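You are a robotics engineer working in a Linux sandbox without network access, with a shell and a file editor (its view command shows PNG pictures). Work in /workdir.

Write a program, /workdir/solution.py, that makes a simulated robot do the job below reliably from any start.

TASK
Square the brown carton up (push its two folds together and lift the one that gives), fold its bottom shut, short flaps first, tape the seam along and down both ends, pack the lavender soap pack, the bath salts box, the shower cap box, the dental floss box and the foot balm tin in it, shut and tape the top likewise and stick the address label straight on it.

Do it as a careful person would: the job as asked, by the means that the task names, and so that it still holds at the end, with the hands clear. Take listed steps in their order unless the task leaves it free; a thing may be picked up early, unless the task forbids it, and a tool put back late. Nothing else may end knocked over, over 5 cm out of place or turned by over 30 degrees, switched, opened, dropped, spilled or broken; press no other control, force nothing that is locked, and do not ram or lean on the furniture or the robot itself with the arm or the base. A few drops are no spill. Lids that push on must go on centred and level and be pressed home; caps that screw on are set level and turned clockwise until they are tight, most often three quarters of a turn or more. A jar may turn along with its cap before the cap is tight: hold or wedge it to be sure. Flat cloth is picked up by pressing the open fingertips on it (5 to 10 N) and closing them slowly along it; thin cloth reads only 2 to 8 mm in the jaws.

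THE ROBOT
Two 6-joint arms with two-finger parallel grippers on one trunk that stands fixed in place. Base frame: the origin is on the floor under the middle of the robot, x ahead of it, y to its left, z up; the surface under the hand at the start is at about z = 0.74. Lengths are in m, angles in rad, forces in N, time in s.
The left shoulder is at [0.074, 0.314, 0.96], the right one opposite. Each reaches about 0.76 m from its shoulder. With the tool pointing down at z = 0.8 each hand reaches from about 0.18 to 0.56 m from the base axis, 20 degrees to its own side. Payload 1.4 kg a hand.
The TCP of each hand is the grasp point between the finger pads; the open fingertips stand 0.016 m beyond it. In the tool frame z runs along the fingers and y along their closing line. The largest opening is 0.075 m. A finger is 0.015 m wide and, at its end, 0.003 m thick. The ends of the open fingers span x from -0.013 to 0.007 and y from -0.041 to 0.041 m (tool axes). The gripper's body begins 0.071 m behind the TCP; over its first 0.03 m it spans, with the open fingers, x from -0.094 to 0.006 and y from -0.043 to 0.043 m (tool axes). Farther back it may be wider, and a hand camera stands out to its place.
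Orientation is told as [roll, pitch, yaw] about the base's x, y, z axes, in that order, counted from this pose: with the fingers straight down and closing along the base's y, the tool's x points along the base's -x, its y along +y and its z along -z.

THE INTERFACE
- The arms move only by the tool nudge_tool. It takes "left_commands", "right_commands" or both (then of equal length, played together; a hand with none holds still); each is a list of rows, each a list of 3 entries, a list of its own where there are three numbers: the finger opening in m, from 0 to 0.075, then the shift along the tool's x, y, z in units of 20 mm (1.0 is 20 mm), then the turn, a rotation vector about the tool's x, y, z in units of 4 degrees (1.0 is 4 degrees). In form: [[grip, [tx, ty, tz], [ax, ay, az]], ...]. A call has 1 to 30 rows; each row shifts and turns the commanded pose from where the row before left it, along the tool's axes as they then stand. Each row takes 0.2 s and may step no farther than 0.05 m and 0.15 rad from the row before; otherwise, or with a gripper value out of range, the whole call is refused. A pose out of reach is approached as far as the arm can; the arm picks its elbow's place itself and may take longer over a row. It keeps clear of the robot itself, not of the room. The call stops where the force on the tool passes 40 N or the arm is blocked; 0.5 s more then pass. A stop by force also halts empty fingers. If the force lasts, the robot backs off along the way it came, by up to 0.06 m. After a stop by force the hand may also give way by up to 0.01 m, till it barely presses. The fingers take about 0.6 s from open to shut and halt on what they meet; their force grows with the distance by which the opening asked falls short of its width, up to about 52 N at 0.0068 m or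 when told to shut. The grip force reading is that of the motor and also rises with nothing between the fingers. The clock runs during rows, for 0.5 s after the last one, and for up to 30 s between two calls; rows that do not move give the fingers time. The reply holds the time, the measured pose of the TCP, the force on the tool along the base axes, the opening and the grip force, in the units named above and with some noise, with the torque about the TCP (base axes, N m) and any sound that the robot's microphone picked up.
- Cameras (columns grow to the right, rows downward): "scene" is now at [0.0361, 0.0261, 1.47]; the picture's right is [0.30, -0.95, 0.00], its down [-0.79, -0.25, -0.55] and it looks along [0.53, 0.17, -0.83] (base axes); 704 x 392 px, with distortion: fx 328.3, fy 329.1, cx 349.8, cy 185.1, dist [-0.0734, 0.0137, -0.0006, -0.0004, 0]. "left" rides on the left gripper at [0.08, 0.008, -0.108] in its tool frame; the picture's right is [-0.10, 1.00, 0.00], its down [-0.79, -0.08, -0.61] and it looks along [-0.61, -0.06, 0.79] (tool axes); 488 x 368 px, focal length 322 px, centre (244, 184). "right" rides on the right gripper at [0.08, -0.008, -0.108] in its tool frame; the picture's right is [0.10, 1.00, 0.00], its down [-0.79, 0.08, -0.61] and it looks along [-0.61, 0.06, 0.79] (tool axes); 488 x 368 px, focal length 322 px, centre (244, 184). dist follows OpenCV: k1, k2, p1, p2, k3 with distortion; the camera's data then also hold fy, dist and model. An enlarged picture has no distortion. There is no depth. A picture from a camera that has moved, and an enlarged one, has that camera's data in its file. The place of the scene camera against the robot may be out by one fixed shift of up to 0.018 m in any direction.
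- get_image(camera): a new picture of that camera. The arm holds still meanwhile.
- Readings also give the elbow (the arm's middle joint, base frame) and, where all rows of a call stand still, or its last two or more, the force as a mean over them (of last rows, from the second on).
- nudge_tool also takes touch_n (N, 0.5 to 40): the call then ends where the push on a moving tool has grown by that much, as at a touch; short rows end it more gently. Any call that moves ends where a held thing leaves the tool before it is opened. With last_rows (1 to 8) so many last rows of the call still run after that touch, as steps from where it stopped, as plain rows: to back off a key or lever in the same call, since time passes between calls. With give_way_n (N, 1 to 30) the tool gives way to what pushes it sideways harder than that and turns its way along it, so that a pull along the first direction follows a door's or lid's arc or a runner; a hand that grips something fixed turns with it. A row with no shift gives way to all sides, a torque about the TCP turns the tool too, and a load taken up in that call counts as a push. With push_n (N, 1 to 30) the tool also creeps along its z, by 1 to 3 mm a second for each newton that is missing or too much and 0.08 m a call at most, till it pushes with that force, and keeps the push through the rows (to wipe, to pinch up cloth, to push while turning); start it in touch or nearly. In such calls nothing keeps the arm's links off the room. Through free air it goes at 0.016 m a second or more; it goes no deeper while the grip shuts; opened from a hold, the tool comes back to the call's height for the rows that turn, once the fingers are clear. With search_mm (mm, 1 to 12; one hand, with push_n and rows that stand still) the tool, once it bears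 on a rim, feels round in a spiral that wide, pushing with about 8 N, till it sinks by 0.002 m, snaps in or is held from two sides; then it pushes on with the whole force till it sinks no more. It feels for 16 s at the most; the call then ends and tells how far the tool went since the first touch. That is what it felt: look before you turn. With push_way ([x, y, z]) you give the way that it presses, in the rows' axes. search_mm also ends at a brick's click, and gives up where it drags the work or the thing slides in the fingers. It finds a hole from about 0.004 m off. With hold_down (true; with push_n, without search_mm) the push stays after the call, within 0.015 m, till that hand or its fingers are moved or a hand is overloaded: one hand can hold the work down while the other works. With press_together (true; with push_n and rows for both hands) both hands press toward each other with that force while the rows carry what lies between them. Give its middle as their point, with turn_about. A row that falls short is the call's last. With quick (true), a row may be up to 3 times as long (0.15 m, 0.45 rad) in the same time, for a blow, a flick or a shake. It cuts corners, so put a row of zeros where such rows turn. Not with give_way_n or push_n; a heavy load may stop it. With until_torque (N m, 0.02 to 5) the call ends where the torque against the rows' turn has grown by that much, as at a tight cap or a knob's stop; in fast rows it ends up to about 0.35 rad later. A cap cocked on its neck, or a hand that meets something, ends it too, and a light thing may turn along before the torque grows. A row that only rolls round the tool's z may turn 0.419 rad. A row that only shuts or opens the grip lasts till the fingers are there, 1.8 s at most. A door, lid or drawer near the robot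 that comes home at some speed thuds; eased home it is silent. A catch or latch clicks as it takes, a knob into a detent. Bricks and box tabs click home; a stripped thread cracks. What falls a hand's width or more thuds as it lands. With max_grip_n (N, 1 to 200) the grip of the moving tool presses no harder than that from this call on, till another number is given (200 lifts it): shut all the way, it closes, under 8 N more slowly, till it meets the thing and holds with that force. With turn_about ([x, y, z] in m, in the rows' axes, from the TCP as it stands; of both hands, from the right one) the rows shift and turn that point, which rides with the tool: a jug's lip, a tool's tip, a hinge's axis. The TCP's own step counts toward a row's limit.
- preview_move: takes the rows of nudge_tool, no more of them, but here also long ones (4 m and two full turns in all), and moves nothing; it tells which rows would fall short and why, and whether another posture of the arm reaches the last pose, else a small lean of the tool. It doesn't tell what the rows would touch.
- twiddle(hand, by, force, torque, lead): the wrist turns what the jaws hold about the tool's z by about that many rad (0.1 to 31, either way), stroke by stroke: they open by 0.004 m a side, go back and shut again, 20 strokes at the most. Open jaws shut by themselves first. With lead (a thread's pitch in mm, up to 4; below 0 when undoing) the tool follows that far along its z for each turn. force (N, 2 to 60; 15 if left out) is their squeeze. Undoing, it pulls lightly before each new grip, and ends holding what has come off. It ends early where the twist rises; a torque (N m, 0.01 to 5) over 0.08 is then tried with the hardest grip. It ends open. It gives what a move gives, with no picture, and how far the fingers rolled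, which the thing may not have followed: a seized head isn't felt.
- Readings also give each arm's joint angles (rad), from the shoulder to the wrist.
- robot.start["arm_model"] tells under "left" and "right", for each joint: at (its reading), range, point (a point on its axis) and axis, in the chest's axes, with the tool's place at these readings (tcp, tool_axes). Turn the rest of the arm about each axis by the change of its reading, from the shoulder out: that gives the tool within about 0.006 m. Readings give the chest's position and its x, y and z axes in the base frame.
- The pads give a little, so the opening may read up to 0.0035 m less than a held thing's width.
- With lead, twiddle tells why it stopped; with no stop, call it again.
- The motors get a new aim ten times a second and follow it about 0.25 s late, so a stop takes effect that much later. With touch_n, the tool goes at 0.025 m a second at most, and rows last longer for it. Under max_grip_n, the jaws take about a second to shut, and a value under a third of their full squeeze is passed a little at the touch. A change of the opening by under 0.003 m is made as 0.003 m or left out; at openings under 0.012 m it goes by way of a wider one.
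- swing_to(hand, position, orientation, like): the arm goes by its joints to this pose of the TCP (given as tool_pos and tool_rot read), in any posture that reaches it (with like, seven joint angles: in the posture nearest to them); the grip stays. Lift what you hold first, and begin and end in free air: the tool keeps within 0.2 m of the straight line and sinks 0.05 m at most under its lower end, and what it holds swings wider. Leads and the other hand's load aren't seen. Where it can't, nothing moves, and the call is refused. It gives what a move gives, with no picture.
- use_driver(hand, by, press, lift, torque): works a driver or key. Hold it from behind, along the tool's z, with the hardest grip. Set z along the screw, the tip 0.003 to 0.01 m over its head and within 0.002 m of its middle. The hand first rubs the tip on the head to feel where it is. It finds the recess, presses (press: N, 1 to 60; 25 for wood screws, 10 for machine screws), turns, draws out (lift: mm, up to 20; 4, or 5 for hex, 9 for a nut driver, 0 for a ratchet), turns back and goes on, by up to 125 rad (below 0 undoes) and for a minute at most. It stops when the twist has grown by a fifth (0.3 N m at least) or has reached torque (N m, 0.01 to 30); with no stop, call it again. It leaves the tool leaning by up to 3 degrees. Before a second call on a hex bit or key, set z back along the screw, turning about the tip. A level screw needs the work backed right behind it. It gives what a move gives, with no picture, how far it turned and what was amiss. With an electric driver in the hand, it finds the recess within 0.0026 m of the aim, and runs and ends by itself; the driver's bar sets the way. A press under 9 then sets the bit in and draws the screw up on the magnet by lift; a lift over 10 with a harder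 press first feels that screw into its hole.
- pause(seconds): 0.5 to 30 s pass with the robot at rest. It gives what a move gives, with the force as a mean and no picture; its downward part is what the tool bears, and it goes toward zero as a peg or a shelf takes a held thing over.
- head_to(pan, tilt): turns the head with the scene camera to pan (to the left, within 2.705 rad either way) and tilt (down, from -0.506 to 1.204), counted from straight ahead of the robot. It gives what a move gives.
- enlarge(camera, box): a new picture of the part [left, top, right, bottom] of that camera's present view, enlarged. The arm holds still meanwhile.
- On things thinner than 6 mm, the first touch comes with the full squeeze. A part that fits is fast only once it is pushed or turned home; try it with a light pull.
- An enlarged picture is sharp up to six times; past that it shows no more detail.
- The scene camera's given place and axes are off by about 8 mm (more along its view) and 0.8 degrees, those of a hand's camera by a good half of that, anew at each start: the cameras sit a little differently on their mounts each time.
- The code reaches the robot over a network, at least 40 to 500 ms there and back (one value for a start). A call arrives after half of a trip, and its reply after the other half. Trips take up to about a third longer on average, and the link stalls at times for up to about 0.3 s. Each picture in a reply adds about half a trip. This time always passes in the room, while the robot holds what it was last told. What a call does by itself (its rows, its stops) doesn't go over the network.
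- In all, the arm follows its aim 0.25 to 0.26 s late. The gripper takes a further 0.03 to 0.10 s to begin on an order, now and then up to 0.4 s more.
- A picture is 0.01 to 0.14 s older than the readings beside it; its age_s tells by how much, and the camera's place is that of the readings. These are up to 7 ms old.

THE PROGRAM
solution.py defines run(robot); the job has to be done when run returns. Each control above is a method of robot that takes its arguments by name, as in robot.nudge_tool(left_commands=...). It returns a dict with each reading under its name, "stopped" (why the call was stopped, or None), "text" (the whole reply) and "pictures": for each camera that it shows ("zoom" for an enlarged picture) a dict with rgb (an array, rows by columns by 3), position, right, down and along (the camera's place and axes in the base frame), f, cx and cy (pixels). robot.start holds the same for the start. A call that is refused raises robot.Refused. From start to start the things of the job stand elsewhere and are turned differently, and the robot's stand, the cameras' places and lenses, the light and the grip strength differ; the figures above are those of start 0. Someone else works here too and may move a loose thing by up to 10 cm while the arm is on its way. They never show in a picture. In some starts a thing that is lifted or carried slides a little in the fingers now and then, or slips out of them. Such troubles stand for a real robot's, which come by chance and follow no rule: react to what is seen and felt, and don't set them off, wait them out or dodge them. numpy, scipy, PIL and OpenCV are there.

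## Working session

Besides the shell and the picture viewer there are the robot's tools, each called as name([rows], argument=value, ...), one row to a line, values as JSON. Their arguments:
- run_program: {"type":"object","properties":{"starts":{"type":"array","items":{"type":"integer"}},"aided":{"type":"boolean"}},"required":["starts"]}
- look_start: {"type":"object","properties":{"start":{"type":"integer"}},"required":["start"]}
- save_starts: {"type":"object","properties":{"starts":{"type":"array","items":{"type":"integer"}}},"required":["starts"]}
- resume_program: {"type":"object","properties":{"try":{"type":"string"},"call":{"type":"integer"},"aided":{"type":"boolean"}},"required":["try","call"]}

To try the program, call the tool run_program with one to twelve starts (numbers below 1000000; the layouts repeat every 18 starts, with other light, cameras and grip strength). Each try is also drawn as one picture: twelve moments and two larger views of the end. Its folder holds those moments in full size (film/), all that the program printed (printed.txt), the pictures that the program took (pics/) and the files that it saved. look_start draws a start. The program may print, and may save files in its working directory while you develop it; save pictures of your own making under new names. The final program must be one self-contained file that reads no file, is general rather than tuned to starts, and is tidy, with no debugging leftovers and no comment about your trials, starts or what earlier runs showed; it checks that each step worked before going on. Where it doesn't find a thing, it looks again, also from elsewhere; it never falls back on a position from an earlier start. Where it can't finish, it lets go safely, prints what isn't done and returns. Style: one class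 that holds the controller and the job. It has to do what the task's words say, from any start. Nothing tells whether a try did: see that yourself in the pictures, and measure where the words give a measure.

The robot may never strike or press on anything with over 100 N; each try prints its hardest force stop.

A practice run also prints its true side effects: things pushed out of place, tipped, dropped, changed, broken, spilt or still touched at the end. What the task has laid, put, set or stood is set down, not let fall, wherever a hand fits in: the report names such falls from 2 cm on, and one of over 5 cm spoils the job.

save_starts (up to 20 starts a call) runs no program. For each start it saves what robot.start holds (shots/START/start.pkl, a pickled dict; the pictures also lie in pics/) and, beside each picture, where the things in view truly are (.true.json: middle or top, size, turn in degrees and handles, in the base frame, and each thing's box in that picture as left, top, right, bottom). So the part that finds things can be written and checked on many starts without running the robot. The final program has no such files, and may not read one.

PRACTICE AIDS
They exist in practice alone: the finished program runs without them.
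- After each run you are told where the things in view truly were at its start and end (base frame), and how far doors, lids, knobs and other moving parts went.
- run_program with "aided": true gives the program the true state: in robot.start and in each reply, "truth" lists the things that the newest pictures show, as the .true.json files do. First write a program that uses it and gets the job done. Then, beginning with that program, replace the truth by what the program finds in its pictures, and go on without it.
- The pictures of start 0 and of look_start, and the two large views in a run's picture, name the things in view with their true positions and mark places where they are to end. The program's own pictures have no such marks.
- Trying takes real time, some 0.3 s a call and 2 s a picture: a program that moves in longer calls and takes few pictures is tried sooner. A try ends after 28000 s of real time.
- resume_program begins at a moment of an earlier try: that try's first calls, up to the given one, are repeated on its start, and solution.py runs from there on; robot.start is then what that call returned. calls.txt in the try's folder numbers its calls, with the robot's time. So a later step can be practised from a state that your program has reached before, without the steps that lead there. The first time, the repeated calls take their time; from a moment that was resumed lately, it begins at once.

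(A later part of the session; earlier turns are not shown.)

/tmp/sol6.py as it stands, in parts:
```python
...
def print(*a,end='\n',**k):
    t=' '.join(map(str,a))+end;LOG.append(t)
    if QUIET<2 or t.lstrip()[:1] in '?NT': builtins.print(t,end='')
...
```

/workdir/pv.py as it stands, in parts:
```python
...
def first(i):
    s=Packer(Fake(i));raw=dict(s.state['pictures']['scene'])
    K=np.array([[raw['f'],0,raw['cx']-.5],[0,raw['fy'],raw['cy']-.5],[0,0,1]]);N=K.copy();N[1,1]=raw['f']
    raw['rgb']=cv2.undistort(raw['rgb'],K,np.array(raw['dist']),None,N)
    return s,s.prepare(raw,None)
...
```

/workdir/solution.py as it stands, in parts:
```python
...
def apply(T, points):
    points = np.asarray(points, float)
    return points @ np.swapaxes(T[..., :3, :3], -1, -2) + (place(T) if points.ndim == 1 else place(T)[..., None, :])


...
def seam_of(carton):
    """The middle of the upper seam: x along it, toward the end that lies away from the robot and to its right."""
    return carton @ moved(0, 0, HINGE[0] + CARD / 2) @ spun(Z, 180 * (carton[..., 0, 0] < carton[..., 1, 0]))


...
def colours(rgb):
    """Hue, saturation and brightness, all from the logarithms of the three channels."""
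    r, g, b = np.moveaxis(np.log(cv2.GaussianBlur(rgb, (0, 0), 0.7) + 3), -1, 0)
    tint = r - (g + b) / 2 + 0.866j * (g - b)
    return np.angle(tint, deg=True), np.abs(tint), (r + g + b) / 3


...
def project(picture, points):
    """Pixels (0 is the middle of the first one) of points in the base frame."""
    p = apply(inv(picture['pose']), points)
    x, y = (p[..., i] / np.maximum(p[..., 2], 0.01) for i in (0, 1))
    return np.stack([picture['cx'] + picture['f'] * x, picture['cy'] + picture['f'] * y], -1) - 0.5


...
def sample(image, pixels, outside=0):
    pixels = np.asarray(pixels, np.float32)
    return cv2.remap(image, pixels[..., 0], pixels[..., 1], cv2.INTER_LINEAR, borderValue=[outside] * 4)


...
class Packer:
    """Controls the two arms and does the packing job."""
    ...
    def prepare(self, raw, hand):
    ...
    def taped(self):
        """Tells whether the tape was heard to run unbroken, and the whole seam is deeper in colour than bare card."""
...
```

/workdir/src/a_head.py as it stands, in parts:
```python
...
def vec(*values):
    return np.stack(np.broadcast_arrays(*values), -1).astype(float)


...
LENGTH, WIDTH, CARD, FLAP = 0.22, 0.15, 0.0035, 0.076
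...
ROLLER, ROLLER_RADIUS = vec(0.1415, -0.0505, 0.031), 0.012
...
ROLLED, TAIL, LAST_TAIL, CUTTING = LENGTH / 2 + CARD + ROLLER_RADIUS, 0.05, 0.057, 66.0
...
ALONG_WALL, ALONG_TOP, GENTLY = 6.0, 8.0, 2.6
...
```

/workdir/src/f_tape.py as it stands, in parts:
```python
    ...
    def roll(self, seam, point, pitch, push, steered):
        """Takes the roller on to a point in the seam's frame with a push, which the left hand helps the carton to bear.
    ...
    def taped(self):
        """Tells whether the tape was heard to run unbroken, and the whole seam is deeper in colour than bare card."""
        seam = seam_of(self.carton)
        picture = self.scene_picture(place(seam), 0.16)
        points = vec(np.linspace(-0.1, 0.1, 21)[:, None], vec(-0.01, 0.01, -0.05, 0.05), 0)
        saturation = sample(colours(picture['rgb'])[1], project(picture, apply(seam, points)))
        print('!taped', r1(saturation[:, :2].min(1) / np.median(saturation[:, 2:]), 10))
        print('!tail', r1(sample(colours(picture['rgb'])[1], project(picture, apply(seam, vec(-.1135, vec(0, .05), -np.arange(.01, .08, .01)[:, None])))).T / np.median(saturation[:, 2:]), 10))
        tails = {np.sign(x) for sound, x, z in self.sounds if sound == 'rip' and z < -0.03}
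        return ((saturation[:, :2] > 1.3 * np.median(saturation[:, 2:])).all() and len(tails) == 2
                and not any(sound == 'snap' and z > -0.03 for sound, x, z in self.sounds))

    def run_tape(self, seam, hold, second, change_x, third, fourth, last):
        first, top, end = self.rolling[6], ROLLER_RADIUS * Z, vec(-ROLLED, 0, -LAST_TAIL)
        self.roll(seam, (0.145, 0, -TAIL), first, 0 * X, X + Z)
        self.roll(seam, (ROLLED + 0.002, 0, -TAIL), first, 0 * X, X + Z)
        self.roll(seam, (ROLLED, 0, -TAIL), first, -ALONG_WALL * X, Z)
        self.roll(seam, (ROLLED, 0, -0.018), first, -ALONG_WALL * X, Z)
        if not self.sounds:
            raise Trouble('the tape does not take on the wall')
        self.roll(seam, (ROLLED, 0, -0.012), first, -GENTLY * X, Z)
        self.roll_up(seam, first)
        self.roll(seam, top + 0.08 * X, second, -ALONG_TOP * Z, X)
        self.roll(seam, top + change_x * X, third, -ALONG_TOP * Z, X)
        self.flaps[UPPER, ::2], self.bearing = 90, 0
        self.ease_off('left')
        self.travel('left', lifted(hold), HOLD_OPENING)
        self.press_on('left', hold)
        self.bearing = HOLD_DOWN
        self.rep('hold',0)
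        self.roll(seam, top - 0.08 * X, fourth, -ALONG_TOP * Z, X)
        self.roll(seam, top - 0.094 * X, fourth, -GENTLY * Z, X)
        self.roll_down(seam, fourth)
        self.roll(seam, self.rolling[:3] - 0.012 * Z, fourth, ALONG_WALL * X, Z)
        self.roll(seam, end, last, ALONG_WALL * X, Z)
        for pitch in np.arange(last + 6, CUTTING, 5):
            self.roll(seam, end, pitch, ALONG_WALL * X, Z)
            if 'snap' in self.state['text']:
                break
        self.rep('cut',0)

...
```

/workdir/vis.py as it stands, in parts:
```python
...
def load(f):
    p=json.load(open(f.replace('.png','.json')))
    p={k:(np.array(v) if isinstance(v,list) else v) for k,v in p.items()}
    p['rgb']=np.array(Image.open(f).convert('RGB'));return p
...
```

```bash
cd /workdir && python3 - <<'E'
import re,glob
for f in sorted(glob.glob('/workdir/runs/1[2-4]?_*/log.txt')):
  t=open(f).read()
  for part in t.split('\nshut l')[1:]:
    full=part
    part=re.split(r'\n# \d|\n\? step',part)[0]
    m=re.findall(r'!tail \[(.*)\]',part)
    if not m: continue
    v=list(map(int,m[0].split(',')))
    if v[4]<14:
        R=re.findall(r'\[ -?\d+ -?\d+ -?\d+ t [^\]]*\]',part)
        print(f);print(re.findall(r'!here.*\n?.*',t[:t.index(part)])[-1]);print('\n'.join(R[-22:-3]));print(v);print(full[len(part):len(part)+120]);print()
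E
python3 - <<'E'
from PIL import Image
im=Image.open('/workdir/runs/146_start173/pics/335_zoom.png').convert('RGB').crop((220,270,440,390)).resize((1100,600),Image.LANCZOS);im.save('/workdir/v/a.png')
E
grep -n "def perform\|def attempt\|def recover\|def job\|def run" -A42 src/w_job.py | head -190
```

```text
/workdir/runs/125_start102/log.txt
!here [ 92.189  89.182   0.041  88.485  36.652  37.565  -0.08   32.081  -0.042 -54.85   53.291  96.918] [13]
!canturn [6]
[ -90 2 10 t -6 6 0 T -95 2 13 a -1 1 g 0 1 ]
[ -95 1 10 t -6 5 0 T -102 2 12 a -1 1 g 0 1 ]
[ -99 1 10 t -6 5 0 T -104 4 12 a -1 0 g 1 1 ]
[ -103 1 10 t -5 4 0 T -109 1 13 a -1 1 g 0 1 ]
[ -107 1 10 t -4 4 0 T -113 3 12 a 0 1 g 0 1 ]
[ -121 1 1 t -4 3 0 T -126 4 3 a 0 0 g 1 2 ]
[ -124 -3 -12 t -4 3 0 T -132 0 -12 a 0 2 g 0 0 ]
[ -123 -3 -13 t 7 4 21 T -131 -2 -13 a 0 2 g 0 0 ]
[ -121 -4 -13 t 5 5 20 T -130 0 -13 a 0 1 g 1 1 ]
[ -120 -2 -14 t 4 7 17 T -129 2 -13 a 0 1 g 1 1  rip]
[ -119 1 -15 t 3 7 13 T -129 5 -14 a -1 0 g 1 0 ]
[ -119 1 -30 t 2 7 8 T -129 5 -29 a -1 0 g 1 0  rip]
[ -120 1 -43 t 2 7 5 T -130 4 -42 a -1 0 g 1 0  rip]
[ -121 3 -54 t 1 6 4 T -129 6 -54 a -1 0 g 1 0 ]
[ -121 1 -56 t 1 5 2 T -130 6 -56 a 0 0 g 1 0 ]
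[ -120 2 -56 t 1 4 1 T -130 4 -56 a -1 0 g 0 0  snap]
[ -120 1 -56 t 1 4 1 T -129 4 -56 a -1 -1 g 1 0 ]
[ -120 1 -56 t 1 3 0 T -130 4 -57 a -1 -1 g 1 0 ]
[ -121 0 -56 t 1 3 0 T -128 4 -57 a -1 -1 g 1 0 ]
[6, 9, 9, 9, 9, 9, 9, 9, 2, 7, 10, 11, 8, 9, 10, 10]

? step 6 the tape does not cover the seam tape:2405
!survey [442, -209, 866] [67, 86] [90, 90, 90, 93, 0, 0, 0, 0] [71]

/workdir/runs/131_start121/log.txt
!here [ 90.697  80.076  -0.009  74.712  30.226  36.31   -0.078  45.865   0.04  -44.186  55.     43.466] [13]
!canturn [6]
[ -110 1 8 t 1 3 0 T -111 3 12 a 1 0 g 1 3 ]
[ -112 0 8 t 1 2 0 T -112 3 12 a 1 1 g 1 3 ]
[ -122 1 4 t 0 2 0 T -122 3 7 a 1 1 g 1 3 ]
[ -127 1 -2 t 3 2 0 T -127 3 2 a 1 0 g 1 3 ]
[ -129 0 -9 t 3 1 0 T -129 2 -6 a 2 1 g 1 3 ]
[ -129 -3 -13 t 3 1 0 T -129 0 -10 a 1 2 g 1 2 ]
[ -127 -3 -13 t 2 3 19 T -129 1 -11 a 1 1 g 1 2 ]
[ -125 -2 -14 t 1 4 17 T -129 10 -12 a -1 1 g 1 2 ]
[ -122 -1 -15 t 1 5 14 T -128 14 -13 a -3 1 g 1 2  rip]
[ -121 0 -18 t 1 5 10 T -127 15 -16 a -3 1 g 1 2 ]
[ -121 4 -30 t 0 5 6 T -128 21 -29 a -3 1 g 1 2 ]
[ -121 2 -43 t 0 3 3 T -127 20 -40 a -3 0 g 1 2 ]
[ -122 2 -53 t 0 2 1 T -129 20 -52 a -3 0 g 1 2 ]
[ -122 0 -56 t 0 2 -2 T -128 16 -54 a -4 0 g 1 2 ]
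[ -121 1 -57 t 0 2 -2 T -128 19 -57 a -3 -1 g 1 2 ]
[ -122 1 -57 t 0 1 -3 T -127 19 -56 a -3 -1 g 1 2  snap]
[ -121 1 -56 t 0 1 -3 T -129 19 -56 a -3 0 g 1 2 ]
[ -122 1 -57 t 0 0 -3 T -129 20 -57 a -3 -1 g 1 2 ]
[ -123 -2 -61 t 0 0 -3 T -129 16 -61 a -3 0 g 1 2 ]
[23, 19, 9, 9, 9, 9, 9, 9, 9, 9, 9, 9, 9, 9, 9, 9]

# 7 turning the carton over t=658 cpu=103
!end [6] right 0 -1 [  0.03  48.98   0.36  -0.18 -57.11  -0.02  -0.28 -21.98 

/workdir/runs/132_start115/log.txt
!here [ 91.124  81.016  -0.01   79.942  33.226  36.72   -0.071  44.922   0.04  -56.49   54.224  40.338] [11]
!canturn [6]
[ -95 1 10 t -4 5 0 T -97 3 12 a 0 1 g 0 0 ]
[ -99 1 10 t -3 5 0 T -101 2 12 a 0 1 g 0 0 ]
[ -102 1 10 t -2 5 0 T -104 3 12 a 0 1 g 0 0 ]
[ -107 1 10 t -2 4 0 T -109 2 12 a 0 1 g 0 0 ]
[ -120 1 -1 t -2 4 0 T -123 4 0 a 1 1 g 0 0 ]
[ -120 -5 -14 t -2 4 0 T -123 -1 -12 a 1 2 g 1 1 ]
[ -119 -5 -15 t 9 5 23 T -124 0 -15 a 1 2 g 1 0 ]
[ -118 -5 -15 t 7 7 22 T -124 -1 -15 a 0 2 g 1 0 ]
[ -117 -3 -14 t 5 9 19 T -123 4 -14 a -2 2 g 0 0  rip]
[ -113 -2 -17 t 4 10 14 T -123 12 -19 a -3 1 g 1 0 ]
[ -115 2 -28 t 3 11 9 T -123 15 -28 a -4 1 g 0 0  rip]
[ -115 2 -42 t 2 10 4 T -121 17 -42 a -3 1 g 1 0 ]
[ -115 2 -55 t 2 9 1 T -122 16 -56 a -3 1 g 1 0 ]
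[ -115 -1 -60 t 1 8 0 T -122 13 -61 a -3 1 g 1 0 ]
[ -115 -2 -58 t 1 9 2 T -122 10 -60 a -3 2 g 0 0 ]
[ -114 -1 -58 t 1 10 3 T -123 11 -60 a -3 2 g 0 -1  snap]
[ -116 -1 -58 t 1 10 3 T -122 11 -58 a -3 2 g 0 0 ]
[ -117 0 -58 t 1 10 4 T -122 12 -59 a -3 2 g 0 0 ]
[ -118 0 -57 t 1 11 4 T -125 10 -58 a -3 2 g 0 -1 ]
[23, 23, 23, 18, 9, 9, 9, 9, 9, 9, 9, 9, 9, 9, 9, 9]

# 7 turning the carton over t=678 cpu=108
!end [6] right 2 -1 [  0.03  49.06   0.34  -0.21 -47.2    0.03   0.37 -23.54 
```

View /workdir/v/a.png

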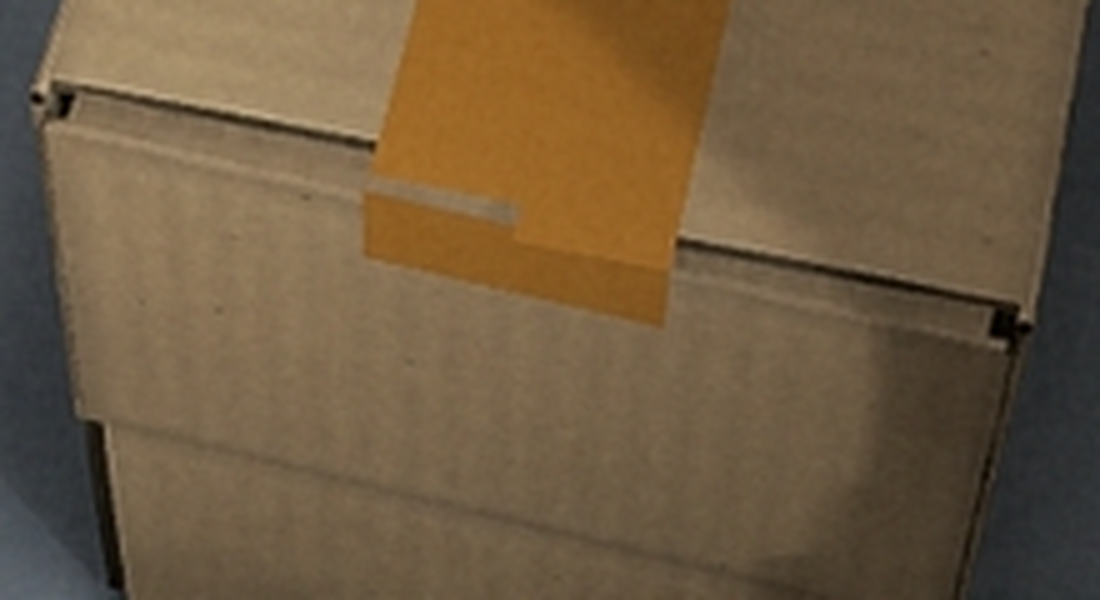

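```bash
cd /workdir && cat > drift.py <<'E'
import re,glob,sys,numpy as np
rows=[]
for f in sorted(glob.glob('/workdir/runs/%s_*/log.txt'%sys.argv[1])):
  t=open(f).read()
  for part in t.split('\nshut l')[1:]:
    before=t[:t.index(part)];part=re.split(r'\n# \d|\n\? step',part)[0]
    m=re.findall(r'!tail \[(.*)\]',part)
    R=np.array([list(map(float,g)) for g in re.findall(r'\[ (-?\d+) (-?\d+) (-?\d+) t (\S+) (\S+) (\S+) T (\S+) (\S+) (\S+) a',part)])
    if not m or not len(R): continue
    R=R[:-5];v=list(map(int,m[0].split(',')))
    wall=R[(R[:,6]<-110)&(R[:,8]<-20)];top=R[(R[:,6]<-60)&(R[:,6]>-112)];first=R[(R[:,6]>110)&(R[:,6]<132)&(R[:,8]<-10)];mid=R[abs(R[:,6])<100]
    if not len(wall) or not len(first): continue
    step=re.findall(r'\n# \d+ (.*?) t=','\n'+before)
    rows.append(('top' in (step or [''])[-1],first[:,7].mean(),first[:,7].min(),first[:,7].max(),first[:,8].min(),mid[:,7].min(),mid[:,7].max(),top[:,7].mean(),wall[:4,7].mean(),wall[:,7].min(),wall[:,7].max(),wall[:4,1].mean()))
    print(f.split('/')[3].ljust(13),*['%4d'%round(x) for x in rows[-1]],'|',sum(x>14 for x in v[:8]))
A=np.array(rows,float)
for k in (0,1):
    B=A[A[:,0]==k];print(k,len(B));print(B.mean(0).round(1));print(B.std(0).round(1));print(B.min(0).round(),B.max(0).round())
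E
python3 drift.py '1[2-4]?'; cat src/w_job.py; cat mk.sh; cat e.py
```

```text
120_start67      0   -9  -10   -7  -52   -9   -3   -6    0   -5    1    3 | 6
120_start67      1  -10  -12   -7  -52  -15   -4   -8   -5   -8   -3    2 | 8
120_start69      0   -6   -8   -2  -47   -5    1    0    5    0    7    3 | 6
120_start70      0   11    8   13  -50    9   16   10   14    8   18    1 | 6
120_start70      1    4    1    6  -47   -1    9    2    8    3    8    2 | 8
120_start71      0   -2   -5    1  -48   -5    0   -2    0   -2    3    1 | 6
120_start71      1   -7   -8   -5  -60   -9    0   -6    0   -4    4    3 | 8
120_start72      0   -2   -4   -1  -48   -3    5    5    7    3   10    1 | 6
120_start72      1   -5   -6   -2  -54   -5    2    0    3    1    5    1 | 8
120_start74      0    5    1    7  -45    1   13    4    5   -4   14   -1 | 6
120_start74      1    5    2    6  -47   -1    7    4    5    3    8   -1 | 8
120_start75      0    3   -2    6  -49   -2    7    0   -2   -9    7   -4 | 6
120_start75      1    5    3    8  -56   -3   10   -1    1    0    2    0 | 8
120_start77      0    6    4    9  -53    1   10    2    6    5   12   -2 | 6
120_start77      1    8    6   10  -55    0   10    1    5    4    6    0 | 8
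120_start79      0   -2   -6    0  -52   -5    3    2    8    7   10    2 | 6
120_start81      0    4    0    7  -49    4   11    8   15   13   17   -1 | 6
120_start81      1   10    8   12  -50    7   11    9   14   13   16    0 | 8
120_start82      0  -10  -13   -9  -45  -13   -6   -8   -2   -5   -1    2 | 6
120_start82      1  -10  -14   -7  -57  -12   -5   -7   -1   -4    2    3 | 8
125_start101     0   -9  -11   -5  -53  -10   -2   -5   -2   -4    0    2 | 6
125_start102     0    1   -1    4  -48   -1    6    2    5    4    6    2 | 0
125_start103     0  -10  -11   -8  -52  -10   -2   -4   -1   -3    1    0 | 6
125_start103     1   -8   -9   -7  -54  -10   -5   -7   -2   -6    3    4 | 8
125_start104     0   -1   -4    1  -52   -4    2   -1    3    0    5    2 | 6
125_start104     1   -1   -2    1  -55   -6    3   -2    1   -4    2    2 | 8
125_start105     0   -8  -10   -6  -51   -6    3    1    6    1    8    4 | 6
125_start105     1   -5   -8   -3  -51   -5    7    3    6    2   10    3 | 8
125_start107     0    5    3    7  -52    0    8    3    6    5    7    2 | 6
125_start107     1    0   -2    1  -59   -7    6   -5   -1   -3    1    2 | 8
125_start90      0   -3   -6   -2  -49   -6    6    5   10    6   13    2 | 6
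125_start91      0   -6   -7   -4  -50   -7    0   -4    1   -3    4    2 | 6
125_start91      1   -8   -9   -7  -50  -10   -2   -5   -2   -5    0    1 | 8
125_start94      0   -5  -10   -1  -48   -7    2    0    3    1    4    1 | 6
125_start94      1   -3   -6   -2  -50   -5    2    0    3   -3    6    2 | 8
125_start97      0   -2   -4    0  -49   -5    2    1    6    2   10    2 | 6
125_start97      1    1   -1    3  -50    0    5    5    6    3    6    0 | 8
125_start98      0    2   -1    5  -55    1   12   10   17   10   20    3 | 6
125_start98      1   -7   -9   -5  -63   -9    1   -1    6   -1    8    4 | 8
131_start101     0   -9  -10   -6  -48  -10   -5   -6   -1   -3    0    2 | 6
131_start101     1   -7   -9   -4  -51  -11   -4   -7   -4   -5   -3    1 | 8
131_start102     0    0   -2    1  -47   -3    3    1   11    9   12    1 | 6
131_start102     1   -2   -4   -1  -49   -6    0   -1    4    1    5    3 | 8
131_start107     0   -1   -5    1  -50   -4    4   -1    1    0    6   -1 | 6
131_start107     1   -1   -2    2  -58   -7    7   -5    1   -2    3    3 | 8
131_start110     0    0   -3    2  -47   -3    7    6   10    8   11    0 | 6
131_start113     0    4    1    7  -46    2    7    6    8    4   12   -1 | 6
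131_start113     1    5    3    7  -52    4   10    8   12    8   14    1 | 8
131_start118     0   -7  -10   -4  -49  -10   -1   -7   -6  -10   -2   -3 | 6
131_start118     1  -10  -12   -6  -61  -12   -5   -9   -4   -8   -3    3 | 8
131_start121     0   -2   -4   -1  -55   -2    7    2   19   16   21    2 | 2
131_start121     1   -5   -7   -3  -62   -9    1   -4    1   -3    4    4 | 6
131_start124     0    2   -2    4  -47   -2    7    0    4   -1    5    2 | 6
131_start124     1    2    0    5  -50   -3    4    2    6   -1    8    2 | 8
131_start90      0   -2   -3    0  -49   -6    8    5   10    7   13    2 | 6
131_start90      1   -3   -5   -1  -51   -3    6    3    7    5    8    1 | 8
131_start93      0    3    0    5  -52   -3    5   -1    4    1    5    2 | 6
131_start93      1    1   -3    4  -55   -2    7   -1    0  -11    7    0 | 8
132_start110     0    5    2    7  -53    6   12   11   22   19   23    2 | 6
132_start110     1   -3   -5    0  -56   -3    3    2    6    0    8    1 | 8
132_start115     0    0   -3    3  -46   -1    5    2   15   10   17    1 | 4
132_start115     1    2    1    4  -50   -1    5    4    4    2    4    0 | 8
132_start117     0   12    9   14  -48    7   15   11   12   11   14   -3 | 6
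132_start117     1    3    2    5  -53   -1    5    1    4    2    6    0 | 8
132_start127     0   -8   -9   -5  -52   -8   -2   -4   -5  -14    2   -6 | 6
132_start128     0   -1   -3    2  -48   -2    6    3    6   -2   10    1 | 5
132_start128     1    1   -1    3  -52   -2    6    1    4    0    5    0 | 8
132_start129     0    2    0    4  -49    0    5    3    6    2    9    2 | 6
132_start129     1    2    0    4  -56    0    6    2    4   -1    5    0 | 8
132_start130     0   -2   -5   -1  -49   -5    3   -2    1   -8    6    0 | 6
132_start130     1   -1   -3    1  -56   -5    2   -3    1   -1    2    1 | 8
132_start131     0    7    5    8  -46    0    7    2   -6  -10    7   -7 | 5
132_start131     1    6    4    8  -53   -2    7   -1    2   -1    4    1 | 8
132_start133     0   -4   -7   -1  -50   -5    1   -1    0   -9    8   -1 | 6
132_start133     1   -3   -6   -2  -52   -4    1    0    4   -1    6    3 | 8
132_start134     0   -2   -4    0  -49   -5    6    1    6    4    7    1 | 6
132_start134     1    4    2    6  -57    0    6    2    6    1    8    4 | 8
132_start135     0    1   -1    3  -52   -3    4    1    7    2    8    0 | 5
132_start135     1    2   -1    3  -54   -2    6    1    6    2    8    1 | 8
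132_start136     0   -7  -10   -5  -45  -11   -2   -5   -3   -4    0    0 | 5
132_start136     1   -6   -8   -4  -55   -9   -1   -4    2   -5    5    4 | 8
138_start42      0    4    3    6  -58   -4    4   -2   10    9   12   -1 | 6
138_start42      1    7    4    9  -53   -2    8    2   -1   -4    6   -2 | 8
139_start24      0    2    0    4  -50   -7    4   -1    4    4   10   -2 | 6
139_start24      1    4    2    6  -50   -1    5    0    0   -3    7   -2 | 8
139_start60      0    2    0    4  -47   -2    3    1    3    1    7   -1 | 6
139_start60      1    2    0    4  -48   -3    4    2   -1   -4    5   -2 | 8
139_start78      0    4    3    5  -51   -3    7    2   10    9   12    0 | 6
139_start78      1    7    5    9  -52   -1    9    2    1   -1    6   -2 | 8
139_start96      0    4    2    5  -55   -2    5    1    8    7    9    0 | 6
139_start96      1   11   10   13  -59    2   13    5   12   11   13    0 | 8
143_start114     0    5    3    6  -51   -2    4    2    8    6   10   -2 | 6
143_start114     1    5    3    6  -53   -2    5    0   -4   -5    6   -1 | 8
143_start132     0    5    4    7  -52   -4    6    2   16   14   17    0 | 6
143_start132     1   14   13   16  -54    7   17   11    5    3   10   -1 | 8
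143_start42      0    4    3    5  -50    0    6    4   10    9   11   -1 | 6
143_start42      1    5    3    7  -52    0    7    4    1   -1    7   -1 | 8
143_start6       0   14   11   15  -58   -1   15   10   18   16   23   -1 | 6
143_start6       1    9    8   11  -54    0   13    4    2   -1   10   -1 | 8
0 53
[  0.   -0.   -2.5   2.1 -49.9  -3.3   4.7   1.3   6.    2.6   9.1   0.2]
[0.  5.5 5.5 5.4 3.  4.4 4.8 4.4 6.4 7.2 6.  2.1]
[  0. -10. -13.  -9. -58. -13.  -6.  -8.  -6. -14.  -2.  -7.] [  0.  14.  11.  15. -45.   9.  16.  11.  22.  19.  23.   4.]
1 46
[  1.    0.4  -1.6   2.5 -53.7  -3.7   4.6   0.1   2.8  -0.7   5.6   1.1]
[0.  6.  6.1 5.8 3.8 4.7 5.  4.3 4.1 4.5 3.9 1.7]
[  1. -10. -14.  -7. -63. -15.  -5.  -9.  -5. -11.  -3.  -2.] [  1.  14.  13.  16. -47.   7.  17.  11.  14.  13.  16.   4.]

    # ---------------------------------------------------------------- the job

    def let_go(self):
        """Sets down what the hands carry, opens them and takes them clear."""
        taken = [carried[0] for carried in self.carried.values() if carried]
        for hand in HANDS:
            with suppress(*self.mishaps):
                if self.carried[hand] and self.holding(hand):
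                    self.lay(hand, self.things[self.carried[hand][0]])
                self.release(hand, min(self.state[hand + '_grip_width'] + 0.022, OPEN))
                if self.clearance(hand, self.aim[hand], more=self.panels()) < 0.02:
                    ways = [self.aimed(hand) @ moved(0, 0, -0.05), raised(self.aimed(hand), 0.05)]
                    self.move(hand, max(ways, key=lambda T: min(inverse(hand, T)[1], 0)), 0.012)
                self.park(hand)
        if self.shear != FLAT:
            with suppress(*self.mishaps):
                self.look_over(10, 4)
        for name in taken:
            with suppress(*self.mishaps):
                if name not in GOODS or not self.lies_in_carton(name):
                    self.find(name)

    def shutting(self, end, peak):
        return [(f'folding the short flaps of the {end}', self.fold_short_flaps, peak),
                (f'folding the front flap of the {end}', self.crease, FRONT),
                (f'folding the back flap of the {end}', self.crease, BACK), (f'taping the {end}', self.tape)]

    def work(self):
        """Does the steps in their order. A step that goes wrong is tried again."""
        steps = [('finding the things', self.look_round), ('making room', self.make_room),
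                 ('laying the tape gun ready', self.lay_gun_ready),
                 ('squaring the carton up', self.square_up), *self.shutting('bottom', 150),
                 ('turning the carton over', self.turn_over),
                 *((f'packing the {name}', self.pack, name) for row in ROWS for name in row),
                 *self.shutting('top', 138),
                 ('laying the label on', self.stick_label), ('pressing the label', self.press_label),
                 ('putting the tape gun back', self.put_gun_back)]
        for number, (name, step, *arguments) in enumerate(steps):
            if self.dstep(number, name): continue
            for self.failures in range(7):
                try:
                    step(*arguments)
                    break
                except self.mishaps as trouble:
                    reason = trouble
                    self.dtrouble(trouble)
                    self.let_go()
            else:
                print(f'Not done, because {reason}:', ', '.join(name for name, *_ in steps[number:]))
                return
        print('The carton is packed, taped and labelled.')
#!/bin/bash
# mk.sh e.py [run tag]  : with run+tag embeds that saved state and prints the call to resume from
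cd /workdir; cat src/[a-w]_*.py src/x_dev.py "$1" > solution.py
if [ -n "$2" ]; then python3 - "$2" "$3" <<'PY'
import sys,glob,base64,pickle,re
d=sorted(glob.glob('/workdir/runs/'+sys.argv[1]+'*'))[0];f=glob.glob(d+'/**/'+sys.argv[2]+'.pkl',recursive=True)[0];b=open(f,'rb').read()
open('/workdir/solution.py','a').write('\nSTATE=%r\n'%base64.b64encode(b))
c=pickle.loads(b)['_clock'];print(d,c,[l.strip()[:70] for l in open(d+'/calls.txt') if 'pause' in l and any(abs(float(x)-c)<.8 for x in re.findall(r'\d+\.\d+',l))])
PY
fi
python3 -m py_compile solution.py
TRIES=7;QUIET=2
def run(robot): s=go(robot)
```

```bash
cd /workdir && sed -n 396,412p src/a_head.py && cat fin.py && cat dry.py | head -40
```

```text
                     + [(x, y, z, .014) for x, y in ((.1415, -.0505), (.11, -.036)) for z in (.012, .031, .048)])
# To tape with the gun, the hand takes it with the camera over the roll.
TAPING = moved(-0.036, HANDLE_Y, 0.007) @ leaning(0, 15, 180)

# The roller's distance from the carton's middle on an end wall, the tape's length down it, the pitch that cuts.
ROLLED, TAIL, LAST_TAIL, CUTTING = LENGTH / 2 + CARD + ROLLER_RADIUS, 0.05, 0.057, 66.0
# Pitches of the gun and the place where the left hand changes its hold; then the left hand's two holds.
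TAPING_RANGES = [(85, 105), (65, 100), (-0.01, 0.05), (60, 90), (22, 38), (22, 38),
                 (-0.08, -0.04), (20, 48), (-0.082, 0.04), (-110, 30), (20, 55), (40, 220)]
ALONG_WALL, ALONG_TOP, GENTLY = 6.0, 8.0, 2.6
# How far the hand may be steered off its way; the room that the far end of the handle needs beside the left forearm.
TRIMS, HANDLE_ROOM = vec(0.04, 0.018, 0.04), 0.048
SHUTTING, HOLD_DOWN, HOLD_OPENING, LEAST_CREASE = 17.0, 13.0, 0.04, 33
# Where a lower long flap is gripped at its end; the ranges of a grip on a free edge and of the tipped carton's place.
CORNER_GRIP = 0.089
TIPPING_RANGES = [(-0.08, 0.08), (-1, 1), SKEWS, (0.3, 0.55), (-0.28, 0.15), (-120, 120)]
TURNING_RANGES = [(0.022, 0.033), (46, 58)] + TIPPING_RANGES[3:] + TIPPING_RANGES
"builds the final solution (fin.py [out]) from src, without the development lines"
import re,glob,sys,ast
text=''.join(open(f).read() for f in sorted(glob.glob('/workdir/src/[a-w]_*.py')))
DEV=re.compile(r"""\s*(self\.(rep|rollrep|dsave|dfound|dcheck|dwatch|dtrouble|dheld)\(|print\(['"][!?~]|if best: print\(|t = self\.truth\(|self\.misfit = |if self\.dstep\()""")
out=''.join(l for l in text.splitlines(True) if not DEV.match(l))+'''

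def run(robot):
    Packer(robot).work()
'''
ast.parse(out)
open(sys.argv[1] if len(sys.argv)>1 else '/workdir/solution.py','w').write(out)
L=out.split('\n');print(len(L),'lines;',sum(len(l)>120 for l in L),'over 120; longest',max(map(len,L)));print(*[l for l in L if re.search(r'print|truth|\br1\(|self\.misfit',l)],sep='\n')
"dry run of solution.py on a perfect, contact-free robot: dry.py [-q] start..."
import glob,json,sys,pickle,numpy as np,runpy,os,io,contextlib,traceback
os.environ['OMP_NUM_THREADS']='1'
os.makedirs('/tmp/dry',exist_ok=True);os.chdir('/tmp/dry');g=runpy.run_path(os.environ.get('SOL','/workdir/solution.py'));globals().update({k:v for k,v in g.items() if not k.startswith('__')})
CORNER={0:(598,213),1:(560,60),2:(490,250),3:(608,225),4:(603,58),5:(552,113),6:(471,-239),7:(517,217),8:(602,103),9:(491,183),10:(551,44),11:(507,56),12:(559,145),13:(552,47),14:(542,47),15:(642,222),16:(543,74),17:(510,88)}
def truths(i):
    out={}
    for j in [i]+list(range(i%18,200,18)):
        for f in sorted(glob.glob(f'/workdir/shots/{j}/pics/*.true.json'),reverse=True):
            t=json.load(open(f));t=t if isinstance(t,list) else [v for v in t.values() if isinstance(v,list)][0]
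            for x in t:
                if 'centre' in x: out.setdefault(x['name'],x)
    return out
class Dry:
    class Refused(Exception): pass
    def __init__(s,i):
        s.i=i;s.start=pickle.load(open('/workdir/shots/%s/start.pkl'%(i if i<36 else i%18),'rb'));s.pics=s.start['pictures']
        s.T={h:pose(s.start[h+'_tool_pos'],Rotation.from_euler('xyz',s.start[h+'_tool_rot']).as_matrix()@DOWN) for h in HANDS}
        if 'STATE' in g:
            import base64;d=pickle.loads(base64.b64decode(STATE));s.T=dict(d['command'])
            for h in HANDS:s.start[h+'_grip_width']=d['opening'][h]
        s.n=0;s.start.update(s.rep())
    def rep(s):
        r={"stopped":None,"text":"(rip"}
        for h in HANDS: r[h+'_tool_pos']=list(s.T[h][:3,3]);r[h+'_tool_rot']=list(Rotation.from_matrix(s.T[h][:3,:3]@DOWN).as_euler('xyz'))
        return r
    def nudge_tool(s,**k):
        s.n+=1;r={}
        for h in HANDS:
            for gq,t,a in k.get(h+'_commands',[]): s.T[h]=s.T[h]@pose(np.array(t)*.02,from_rotvec(np.array(a)*4*DEG));r[h+'_grip_width']=max(gq,.069*(gq==.056),0 if any(f.name=='stick_label' for f in traceback.extract_stack()) else .003)
        return {**s.rep(),**r}
    def pause(s,**k): return s.rep()
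    head_to=preview_move=swing_to=pause
def look_round(s):
    if s.table is not None: return s.park(*HANDS)
    i=s.robot.i;s.park(*HANDS);f=f'/workdir/lay/{i%18}.pkl'
    if os.path.exists(f):
        d=pickle.load(open(f,'rb'));s.table=d['table'];s.errors=d.get('errors',s.errors);[s.restart(h) for h in HANDS]
        for n,T in d['things'].items(): s.put(n,T)
    else:
```

```bash
cd /workdir && python3 - <<'E'
def sub(f,a,b):
    t=open(f).read();assert t.count(a)==1,(f,a);open(f,'w').write(t.replace(a,b))
sub('src/a_head.py',"ALONG_WALL, ALONG_TOP, GENTLY = 6.0, 8.0, 2.6\n",
"""ALONG_WALL, ALONG_TOP, GENTLY = 6.0, 8.0, 2.6
# How far the arm flexes aside, unseen by its motors, while the roller pushes on the near wall.
WALL_DRIFT = 0.0045
""")
sub('src/f_tape.py',"first, top, end = self.rolling[6], ROLLER_RADIUS * Z, vec(-ROLLED, 0, -LAST_TAIL)","first, top, end = self.rolling[6], ROLLER_RADIUS * Z, vec(-ROLLED, -WALL_DRIFT, -LAST_TAIL)")
sub('src/f_tape.py',"self.roll(seam, self.rolling[:3] - 0.012 * Z, fourth, ALONG_WALL * X, Z)","self.roll(seam, self.rolling[:3] - vec(0, WALL_DRIFT, 0.012), fourth, ALONG_WALL * X, Z)")
sub('src/f_tape.py','''"""Tells whether the tape was heard to run unbroken, and the whole seam is deeper in colour than bare card."""''',
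'''"""Tells whether the tape was heard to run unbroken, and shows along the whole seam and down the near end."""''')
sub('src/f_tape.py','''        points = vec(np.linspace(-0.1, 0.1, 21)[:, None], vec(-0.01, 0.01, -0.05, 0.05), 0)
''','''        line = np.r_[vec(np.linspace(-0.1, 0.1, 21), 0, 0), vec(-LENGTH / 2 - CARD, 0, vec(-0.025, -0.037))]
        points = line[:, None] + vec(0, vec(-0.01, 0.01, -0.05, 0.05), 0)
''')
E
grep -n "^def vec" -A4 src/a_head.py; python3 fin.py && diff keep_146.py solution.py; python3 - <<'E'
import runpy,numpy as np
g=runpy.run_path('/workdir/solution.py');globals().update({k:v for k,v in g.items() if not k.startswith('__')})
line = np.r_[vec(np.linspace(-0.1, 0.1, 21), 0, 0), vec(-LENGTH / 2 - CARD, 0, vec(-0.025, -0.037))]
points = line[:, None] + vec(0, vec(-0.01, 0.01, -0.05, 0.05), 0)
old=vec(np.linspace(-0.1, 0.1, 21)[:, None], vec(-0.01, 0.01, -0.05, 0.05), 0)
print(points.shape,np.abs(points[:21]-old).max(),points[21:])
E
sed -n 40,90p dry.py; ls runs/132_start115 | head -40; grep -n "def scene_picture" -A22 solution.py
```

```text
52:def vec(*values):
53-    return np.stack(np.broadcast_arrays(*values), -1).astype(float)
54-
55-
56-def unit(v):
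2938 lines; 0 over 120; longest 120
                print(f'Not done, because {reason}:', ', '.join(name for name, *_ in steps[number:]))
        print('The carton is packed, taped and labelled.')
405a406,407
> # How far the arm flexes aside, unseen by its motors, while the roller pushes on the near wall.
> WALL_DRIFT = 0.0045
2569c2571
<         """Tells whether the tape was heard to run unbroken, and the whole seam is deeper in colour than bare card."""
---
>         """Tells whether the tape was heard to run unbroken, and shows along the whole seam and down the near end."""
2572c2574,2575
<         points = vec(np.linspace(-0.1, 0.1, 21)[:, None], vec(-0.01, 0.01, -0.05, 0.05), 0)
---
>         line = np.r_[vec(np.linspace(-0.1, 0.1, 21), 0, 0), vec(-LENGTH / 2 - CARD, 0, vec(-0.025, -0.037))]
>         points = line[:, None] + vec(0, vec(-0.01, 0.01, -0.05, 0.05), 0)
2579c2582
<         first, top, end = self.rolling[6], ROLLER_RADIUS * Z, vec(-ROLLED, 0, -LAST_TAIL)
---
>         first, top, end = self.rolling[6], ROLLER_RADIUS * Z, vec(-ROLLED, -WALL_DRIFT, -LAST_TAIL)
2598c2601
<         self.roll(seam, self.rolling[:3] - 0.012 * Z, fourth, ALONG_WALL * X, Z)
---
>         self.roll(seam, self.rolling[:3] - vec(0, WALL_DRIFT, 0.012), fourth, ALONG_WALL * X, Z)
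(23, 4, 3) 0.0 [[[-0.1135 -0.01   -0.025 ]
  [-0.1135  0.01   -0.025 ]
  [-0.1135 -0.05   -0.025 ]
  [-0.1135  0.05   -0.025 ]]

 [[-0.1135 -0.01   -0.037 ]
  [-0.1135  0.01   -0.037 ]
  [-0.1135 -0.05   -0.037 ]
  [-0.1135  0.05   -0.037 ]]]
    else:
        s.table=flat_pose(*vec(*CORNER[i%18])/1e3,-45*(i%18==6));T=truths(i)
        for n in [*THINGS,'carton']:
            t=T.get({'carton':'brown carton','gun':'blue tape gun','label':'address label'}.get(n,n))
            if t is None: F=s.table@{'label':moved(.12,-.37,0),'gun':moved(-.08,-.6,0),'carton':moved(-.1,-.25,0)@spun(Z,-90)}.get(n,moved(-.1,.3,0))
            else: F=flat_pose(*t['centre'][:2],t['yaw']);F=F@moved(.075,0,0) if n=='carton' else F@spun(Z,90) if n=='label' else F
            s.put(n,F)
    s.room['furniture']=placed(s.table,FURNITURE)
P=Packer;P.look_round=look_round;P.survey=lambda s,p,*a,**k:[1.0]*len(p);P.roll_up=lambda s,seam,p:s.steer_from(vec(.106,0,.012));P.roll_down=lambda s,seam,p:s.steer_from(vec(-ROLLED,0,-.006))
P.rollrep=P.rep=P.dsave=P.hand_picture=P.scene_picture=P.dfound=P.dlog=lambda *a,**k:0
P.find=lambda s,n:s.things[n];P.still_there=P.holding=P.taped=P.labelled=P.lies_in_carton=P.carton_stays=lambda *a,**k:True
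def lic(s,n):
    sp=next(r[n] for r in ROWS if n in r);s.packed[n],=placed(inv(s.carton)@floor_of(s.carton)@moved(sp,ROW,0),[box_of(GOODS[n])]);s.park(*HANDS);return True
P.lies_in_carton=lic
def lo(s,*a,**k):
    s.park(*HANDS)
    if a==(5,) and not s.flaps[0].any(): s.flaps[0]=(0,4,0,9)
P.look_over=lo
P.where_held=lambda s,name,grasp:grasp
P.labelled=lambda s:label_place(s.carton,1,1)
P.find=lambda s,n:s.things[n]
P.glance=lambda s,h:0;P.read_flaps=lambda s,*a:[True]*4;P.flap_left_open=lambda s:False;P.dheld=lambda *a:0
P.roller_offset=lambda s,seam:s.roller(seam)[1]
P.find_flat=lambda s:s.park(*HANDS)
g["print"].__globals__["QUIET"]=0;g["print"].__globals__["open"]=lambda *a:io.StringIO()
args=[a for a in sys.argv[1:] if a[0]!='-'];quiet='-q' in sys.argv
for i in map(int,args):
    d=Dry(i);out=io.StringIO();t0=time.process_time();err=''
    try:
        with contextlib.redirect_stdout(out): g['run'](d)
    except Exception: err='\n'.join([f'{f.name}:{f.lineno} {f.line[:110]}' for f in traceback.extract_tb(sys.exc_info()[2])[-3:]]+[repr(sys.exc_info()[1])[:200]])
    L=out.getvalue().split('\n');open(f'/tmp/dry/{i}.txt','w').write('\n'.join(L)+err)
    print(i,'calls',d.n,'cpu',round(time.process_time()-t0),'drags',sum('!drag' in l for l in L),'gaps',sum('cmdgap' in l for l in L),*[l[:150] for l in L if l.startswith(('Not','?'))],err,flush=True)
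    if not quiet: print(*[l[l.index('!'):][:150] for l in L if '!' in l and 'cmdgap' not in l][-24:],*[l[l.index('!'):] for l in L if 'cmdgap' in l][:4],sep='\n')
calls.txt
film.png
log.txt
printed.txt
s1.pkl
s10.pkl
s11.pkl
s12.pkl
s13.pkl
s14.pkl
s15.pkl
s16.pkl
s17.pkl
s18.pkl
s19.pkl
s2.pkl
s3.pkl
s4.pkl
s5.pkl
s6.pkl
s7.pkl
s8.pkl
s9.pkl
solution.py
1267:    def scene_picture(self, point=None, radius=0.25):
1268-        """An undistorted picture of the scene camera: all of it, or what lies round a point."""
1269-        size = vec(*self.overview['rgb'].shape[1::-1])
1270-        middle, half = size / 2, size / 2
1271-        if point is not None:
1272-            distance = np.linalg.norm(point - self.overview['pose'][:3, 3])
1273-            half = np.minimum(self.overview['f'] * radius / distance * vec(1.3, 1), half)
1274-            middle = np.clip(project(self.overview, point), half, size - half)
1275-        box = [int(v) for v in np.r_[middle - half, middle + half]]
1276-        self.state.update(self.robot.enlarge(camera='scene', box=box))
1277-        return self.prepare(self.state['pictures']['zoom'], None)
1278-
1279-    def fit_outline(self, pictures, model, x, spread, reaches, cameras=None, first=None):
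1280-        """Fits x so that the outline of the blocks model(x) lies on the edges of card in the pictures.
1281-
1282-        spread is the expected error of x; first may be a better x to begin with.
1283-        Gives x and, for each picture, the share of the outline that was found.
1284-        """
1285-        guess, spread = np.array(x, float), np.array(spread, float)
1286-        scaled, shares = ((guess if first is None else first) - guess) / spread, [0] * len(pictures)
1287-
1288-        def views(x):
1289-            return [{**p, 'pose': cameras(p, x)} for p in pictures] if cameras else pictures
```

```bash
cd /workdir && python3 - <<'E'
import runpy,numpy as np,glob,pickle,json
from PIL import Image
g=runpy.run_path('/workdir/solution.py');globals().update({k:v for k,v in g.items() if not k.startswith('__')})
line = np.r_[vec(np.linspace(-0.1, 0.1, 21), 0, 0), vec(-LENGTH / 2 - CARD, 0, vec(-0.025, -0.037))]
points = line[:, None] + vec(0, vec(-0.01, 0.01, -0.05, 0.05), 0)
for d in sorted(glob.glob('runs/1[34]?_start*')):
    F=sorted(glob.glob(d+'/pics/*zoom.png'),key=lambda f:int(f.split('/')[-1].split('_')[0]))
    if not F or not glob.glob(d+'/s18.pkl'): continue
    n=[int(f.split('/')[-1].split('_')[0]) for f in F];J=[json.load(open(f[:-3]+'json')) for f in F];fs=[j['f'] for j in J]
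    G=[i for i in range(1,len(F)) if n[i]-n[i-1]>70]
    if len(G)!=2: print(d,G);continue
    for i,tag in zip(G,('s8','s18')):
        k=next(k for k in range(i,len(F)) if fs[k]>fs[i]*1.25);j=J[k];rgb=np.array(Image.open(F[k]).convert('RGB'))
        P=apply(seam_of(pickle.load(open(f'{d}/{tag}.pkl','rb'))['carton']),points)-j['position']
        px=vec(P@j['right'],P@j['down'])/(P@j['along'])[...,None]*j['f']+(j['cx'],j['cy'])
        s=sample(colours(rgb)[1],px);print(d,tag,(s[:21,:2].min()/np.median(s[:,2:])).round(1),(s[21:,:2]/np.median(s[:,2:])).round(1).ravel(),px[21:,:2,1].max().round(),rgb.shape[0])
E
cp solution.py keep_147.py; cp -r src src_147; ./mk.sh e.py && cp solution.py /tmp/dev_sol.py; cp keep_147.py solution.py; (for s in 1 3; do SOL=/tmp/dev_sol.py timeout 280 python3 dry.py -q $s & done; wait); df -h /workdir | tail -1; cmp solution.py keep_147.py
```

```text
runs/138_start42 s8 1.1 [2.5 2.4 1.4 1. ] 361.0 390
runs/138_start42 s18 0.9 [2.2 2.  2.2 2. ] 360.0 390
runs/139_start24 s8 2.0 [1.9 1.5 0.9 0.9] 365.0 390
runs/139_start24 s18 1.7 [2.  0.8 1.9 0.7] 366.0 390
runs/139_start60 s8 0.4 [0.9 2.6 1.  2.7] 337.0 390
runs/139_start60 s18 0.2 [0.9 1.8 0.9 1. ] 336.0 390
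runs/139_start78 s8 1.0 [1.  2.7 1.  2.6] 341.0 390
runs/139_start78 s18 0.6 [0.9 2.3 1.  2.4] 340.0 390
runs/139_start96 s8 0.9 [2.2 2.4 1.1 1.1] 362.0 390
runs/139_start96 s18 1.0 [1.9 2.2 1.9 2.1] 363.0 390
runs/143_start114 s8 2.0 [2.4 2.4 2.4 2.5] 345.0 390
runs/143_start114 s18 1.7 [2.1 2.  2.2 2.1] 345.0 390
runs/143_start132 s8 2.2 [2.5 2.6 2.5 2.5] 344.0 390
runs/143_start132 s18 2.1 [2.2 2.1 2.1 2.1] 344.0 390
runs/143_start42 s8 1.0 [2.6 2.5 1.2 1.1] 361.0 390
runs/143_start42 s18 0.9 [2.3 2.1 2.1 2.1] 362.0 390
runs/143_start6 s8 2.2 [2.5 2.5 2.6 2.5] 347.0 390
runs/143_start6 s18 1.8 [2.2 2.1 2.1 2.1] 346.0 390
3 calls 473 cpu 126 drags 9 gaps 2 
1 calls 481 cpu 127 drags 10 gaps 0 
/dev/vda        252G  4.6G   77G   6% /
/workdir/solution.py:591: RuntimeWarning: divide by zero encountered in log
  r, g, b = np.moveaxis(np.log(cv2.GaussianBlur(rgb, (0, 0), 0.7) + 3), -1, 0)
/workdir/solution.py:592: RuntimeWarning: invalid value encountered in subtract
  tint = r - (g + b) / 2 + 0.866j * (g - b)
/workdir/solution.py:592: RuntimeWarning: invalid value encountered in multiply
  tint = r - (g + b) / 2 + 0.866j * (g - b)
```

```bash
cd /workdir && grep -n "def prepare" -A22 solution.py; python3 - <<'E'
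import runpy,numpy as np,glob,pickle,json
from PIL import Image
g=runpy.run_path('/workdir/solution.py');globals().update({k:v for k,v in g.items() if not k.startswith('__')})
line = np.r_[vec(np.linspace(-0.1, 0.1, 21), 0, 0), vec(-LENGTH / 2 - CARD, 0, vec(-0.025, -0.037))]
points = line[:, None] + vec(0, vec(-0.01, 0.01, -0.05, 0.05), 0)
for d in sorted(glob.glob('runs/1[34]?_start*')):
    F=sorted(glob.glob(d+'/pics/*zoom.png'),key=lambda f:int(f.split('/')[-1].split('_')[0]))
    if not F or not glob.glob(d+'/s18.pkl'): continue
    n=[int(f.split('/')[-1].split('_')[0]) for f in F];J=[json.load(open(f[:-3]+'json')) for f in F];fs=[j['f'] for j in J]
    G=[i for i in range(1,len(F)) if n[i]-n[i-1]>70]
    for i,tag in zip(G,('s8','s18')):
        k=next(k for k in range(i,len(F)) if fs[k]>fs[i]*1.25);j={**J[k],'rgb':np.array(Image.open(F[k]).convert('RGB'))}
        p=Packer.__new__(Packer);p.__dict__.update(pickle.load(open(f'{d}/{tag}.pkl','rb')));p.__dict__.setdefault('state',{'left_grip_width':.075,'right_grip_width':.075})
        pic=p.prepare(j,None);p.scene_picture=lambda *a:pic
        s=sample(colours(pic['rgb'])[1],project(pic,apply(seam_of(p.carton),points)))
        print(d,tag,p.taped(),(s[:21,:2].min()/np.median(s[:,2:])).round(1),(s[21:,:2]/np.median(s[:,2:])).round(1).ravel())
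E
```

```text
1234:    def prepare(self, raw, hand):
1235-        picture = {key: raw[key] for key in ('f', 'cx', 'cy')}
1236-        rgb = balanced(raw['rgb'])
1237-        picture.update(rgb=rgb, hand=hand, given=camera_pose(raw), card=card_map(rgb), warm=rgb[..., 0] - rgb[..., 2])
1238-        if hand:
1239-            picture['joints'] = self.joints(hand) - self.errors[hand][:6]
1240-            picture['given'] = inv(self.read_pose(hand)) @ picture['given']
1241-        picture['pose'] = self.camera_of(picture)
1242-        clear = np.pad(np.ones(np.array(rgb.shape[:2]) - 2, np.float32), 1)
1243-        for arm in HANDS:
1244-            centres, radii = arm_balls(arm, self.joints(arm), self.state[arm + '_grip_width'], self.held[arm])
1245-            seen = apply(inv(picture['pose']), centres)
1246-            margin = np.where(seen[:, 2] < 0.2, 0.008 - 0.9 * radii, 0.005) if arm == hand else 0.009
1247-            sizes = (radii + margin) * np.linalg.norm(seen, axis=1) / seen[:, 2] ** 2
1248-            rims = picture['f'] * sizes[:, None, None] * ring(0, 0, 0, 1, 12)[:, :2]
1249-            discs = project(picture, centres)[:, None] + rims
1250-            for group in LIMBS[5 * (arm == hand):] + [[i] for i in range(LIMBS[-1][-1] + 1, len(radii))]:
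1251-                group = [i for i in group if seen[i, 2] > max(radii[i], 0.45 * np.linalg.norm(seen[i]))]
1252-                if group:
1253-                    hull = cv2.convexHull(np.clip(discs[group].reshape(-1, 2), -9999, 9999).astype(np.int32))
1254-                    cv2.fillConvexPoly(clear, hull, 0)
1255-        picture['clear'] = clear
1256-        return picture if hand else hide_plate(picture)Traceback (most recent call last):
  File "<stdin>", line 14, in <module>
  File "/workdir/solution.py", line 1244, in prepare
    centres, radii = arm_balls(arm, self.joints(arm), self.state[arm + '_grip_width'], self.held[arm])
                                    ~~~~~~~~~~~^^^^^
  File "/workdir/solution.py", line 756, in joints
    return inverse(hand, self.read_pose(hand))[0] + self.joint_error(hand)
                         ~~~~~~~~~~~~~~^^^^^^
  File "/workdir/solution.py", line 744, in read_pose
    axes = Rotation.from_euler('xyz', self.state[hand + '_tool_rot']).as_matrix() @ DOWN
                                      ~~~~~~~~~~^^^^^^^^^^^^^^^^^^^^
KeyError: 'left_tool_rot'
```

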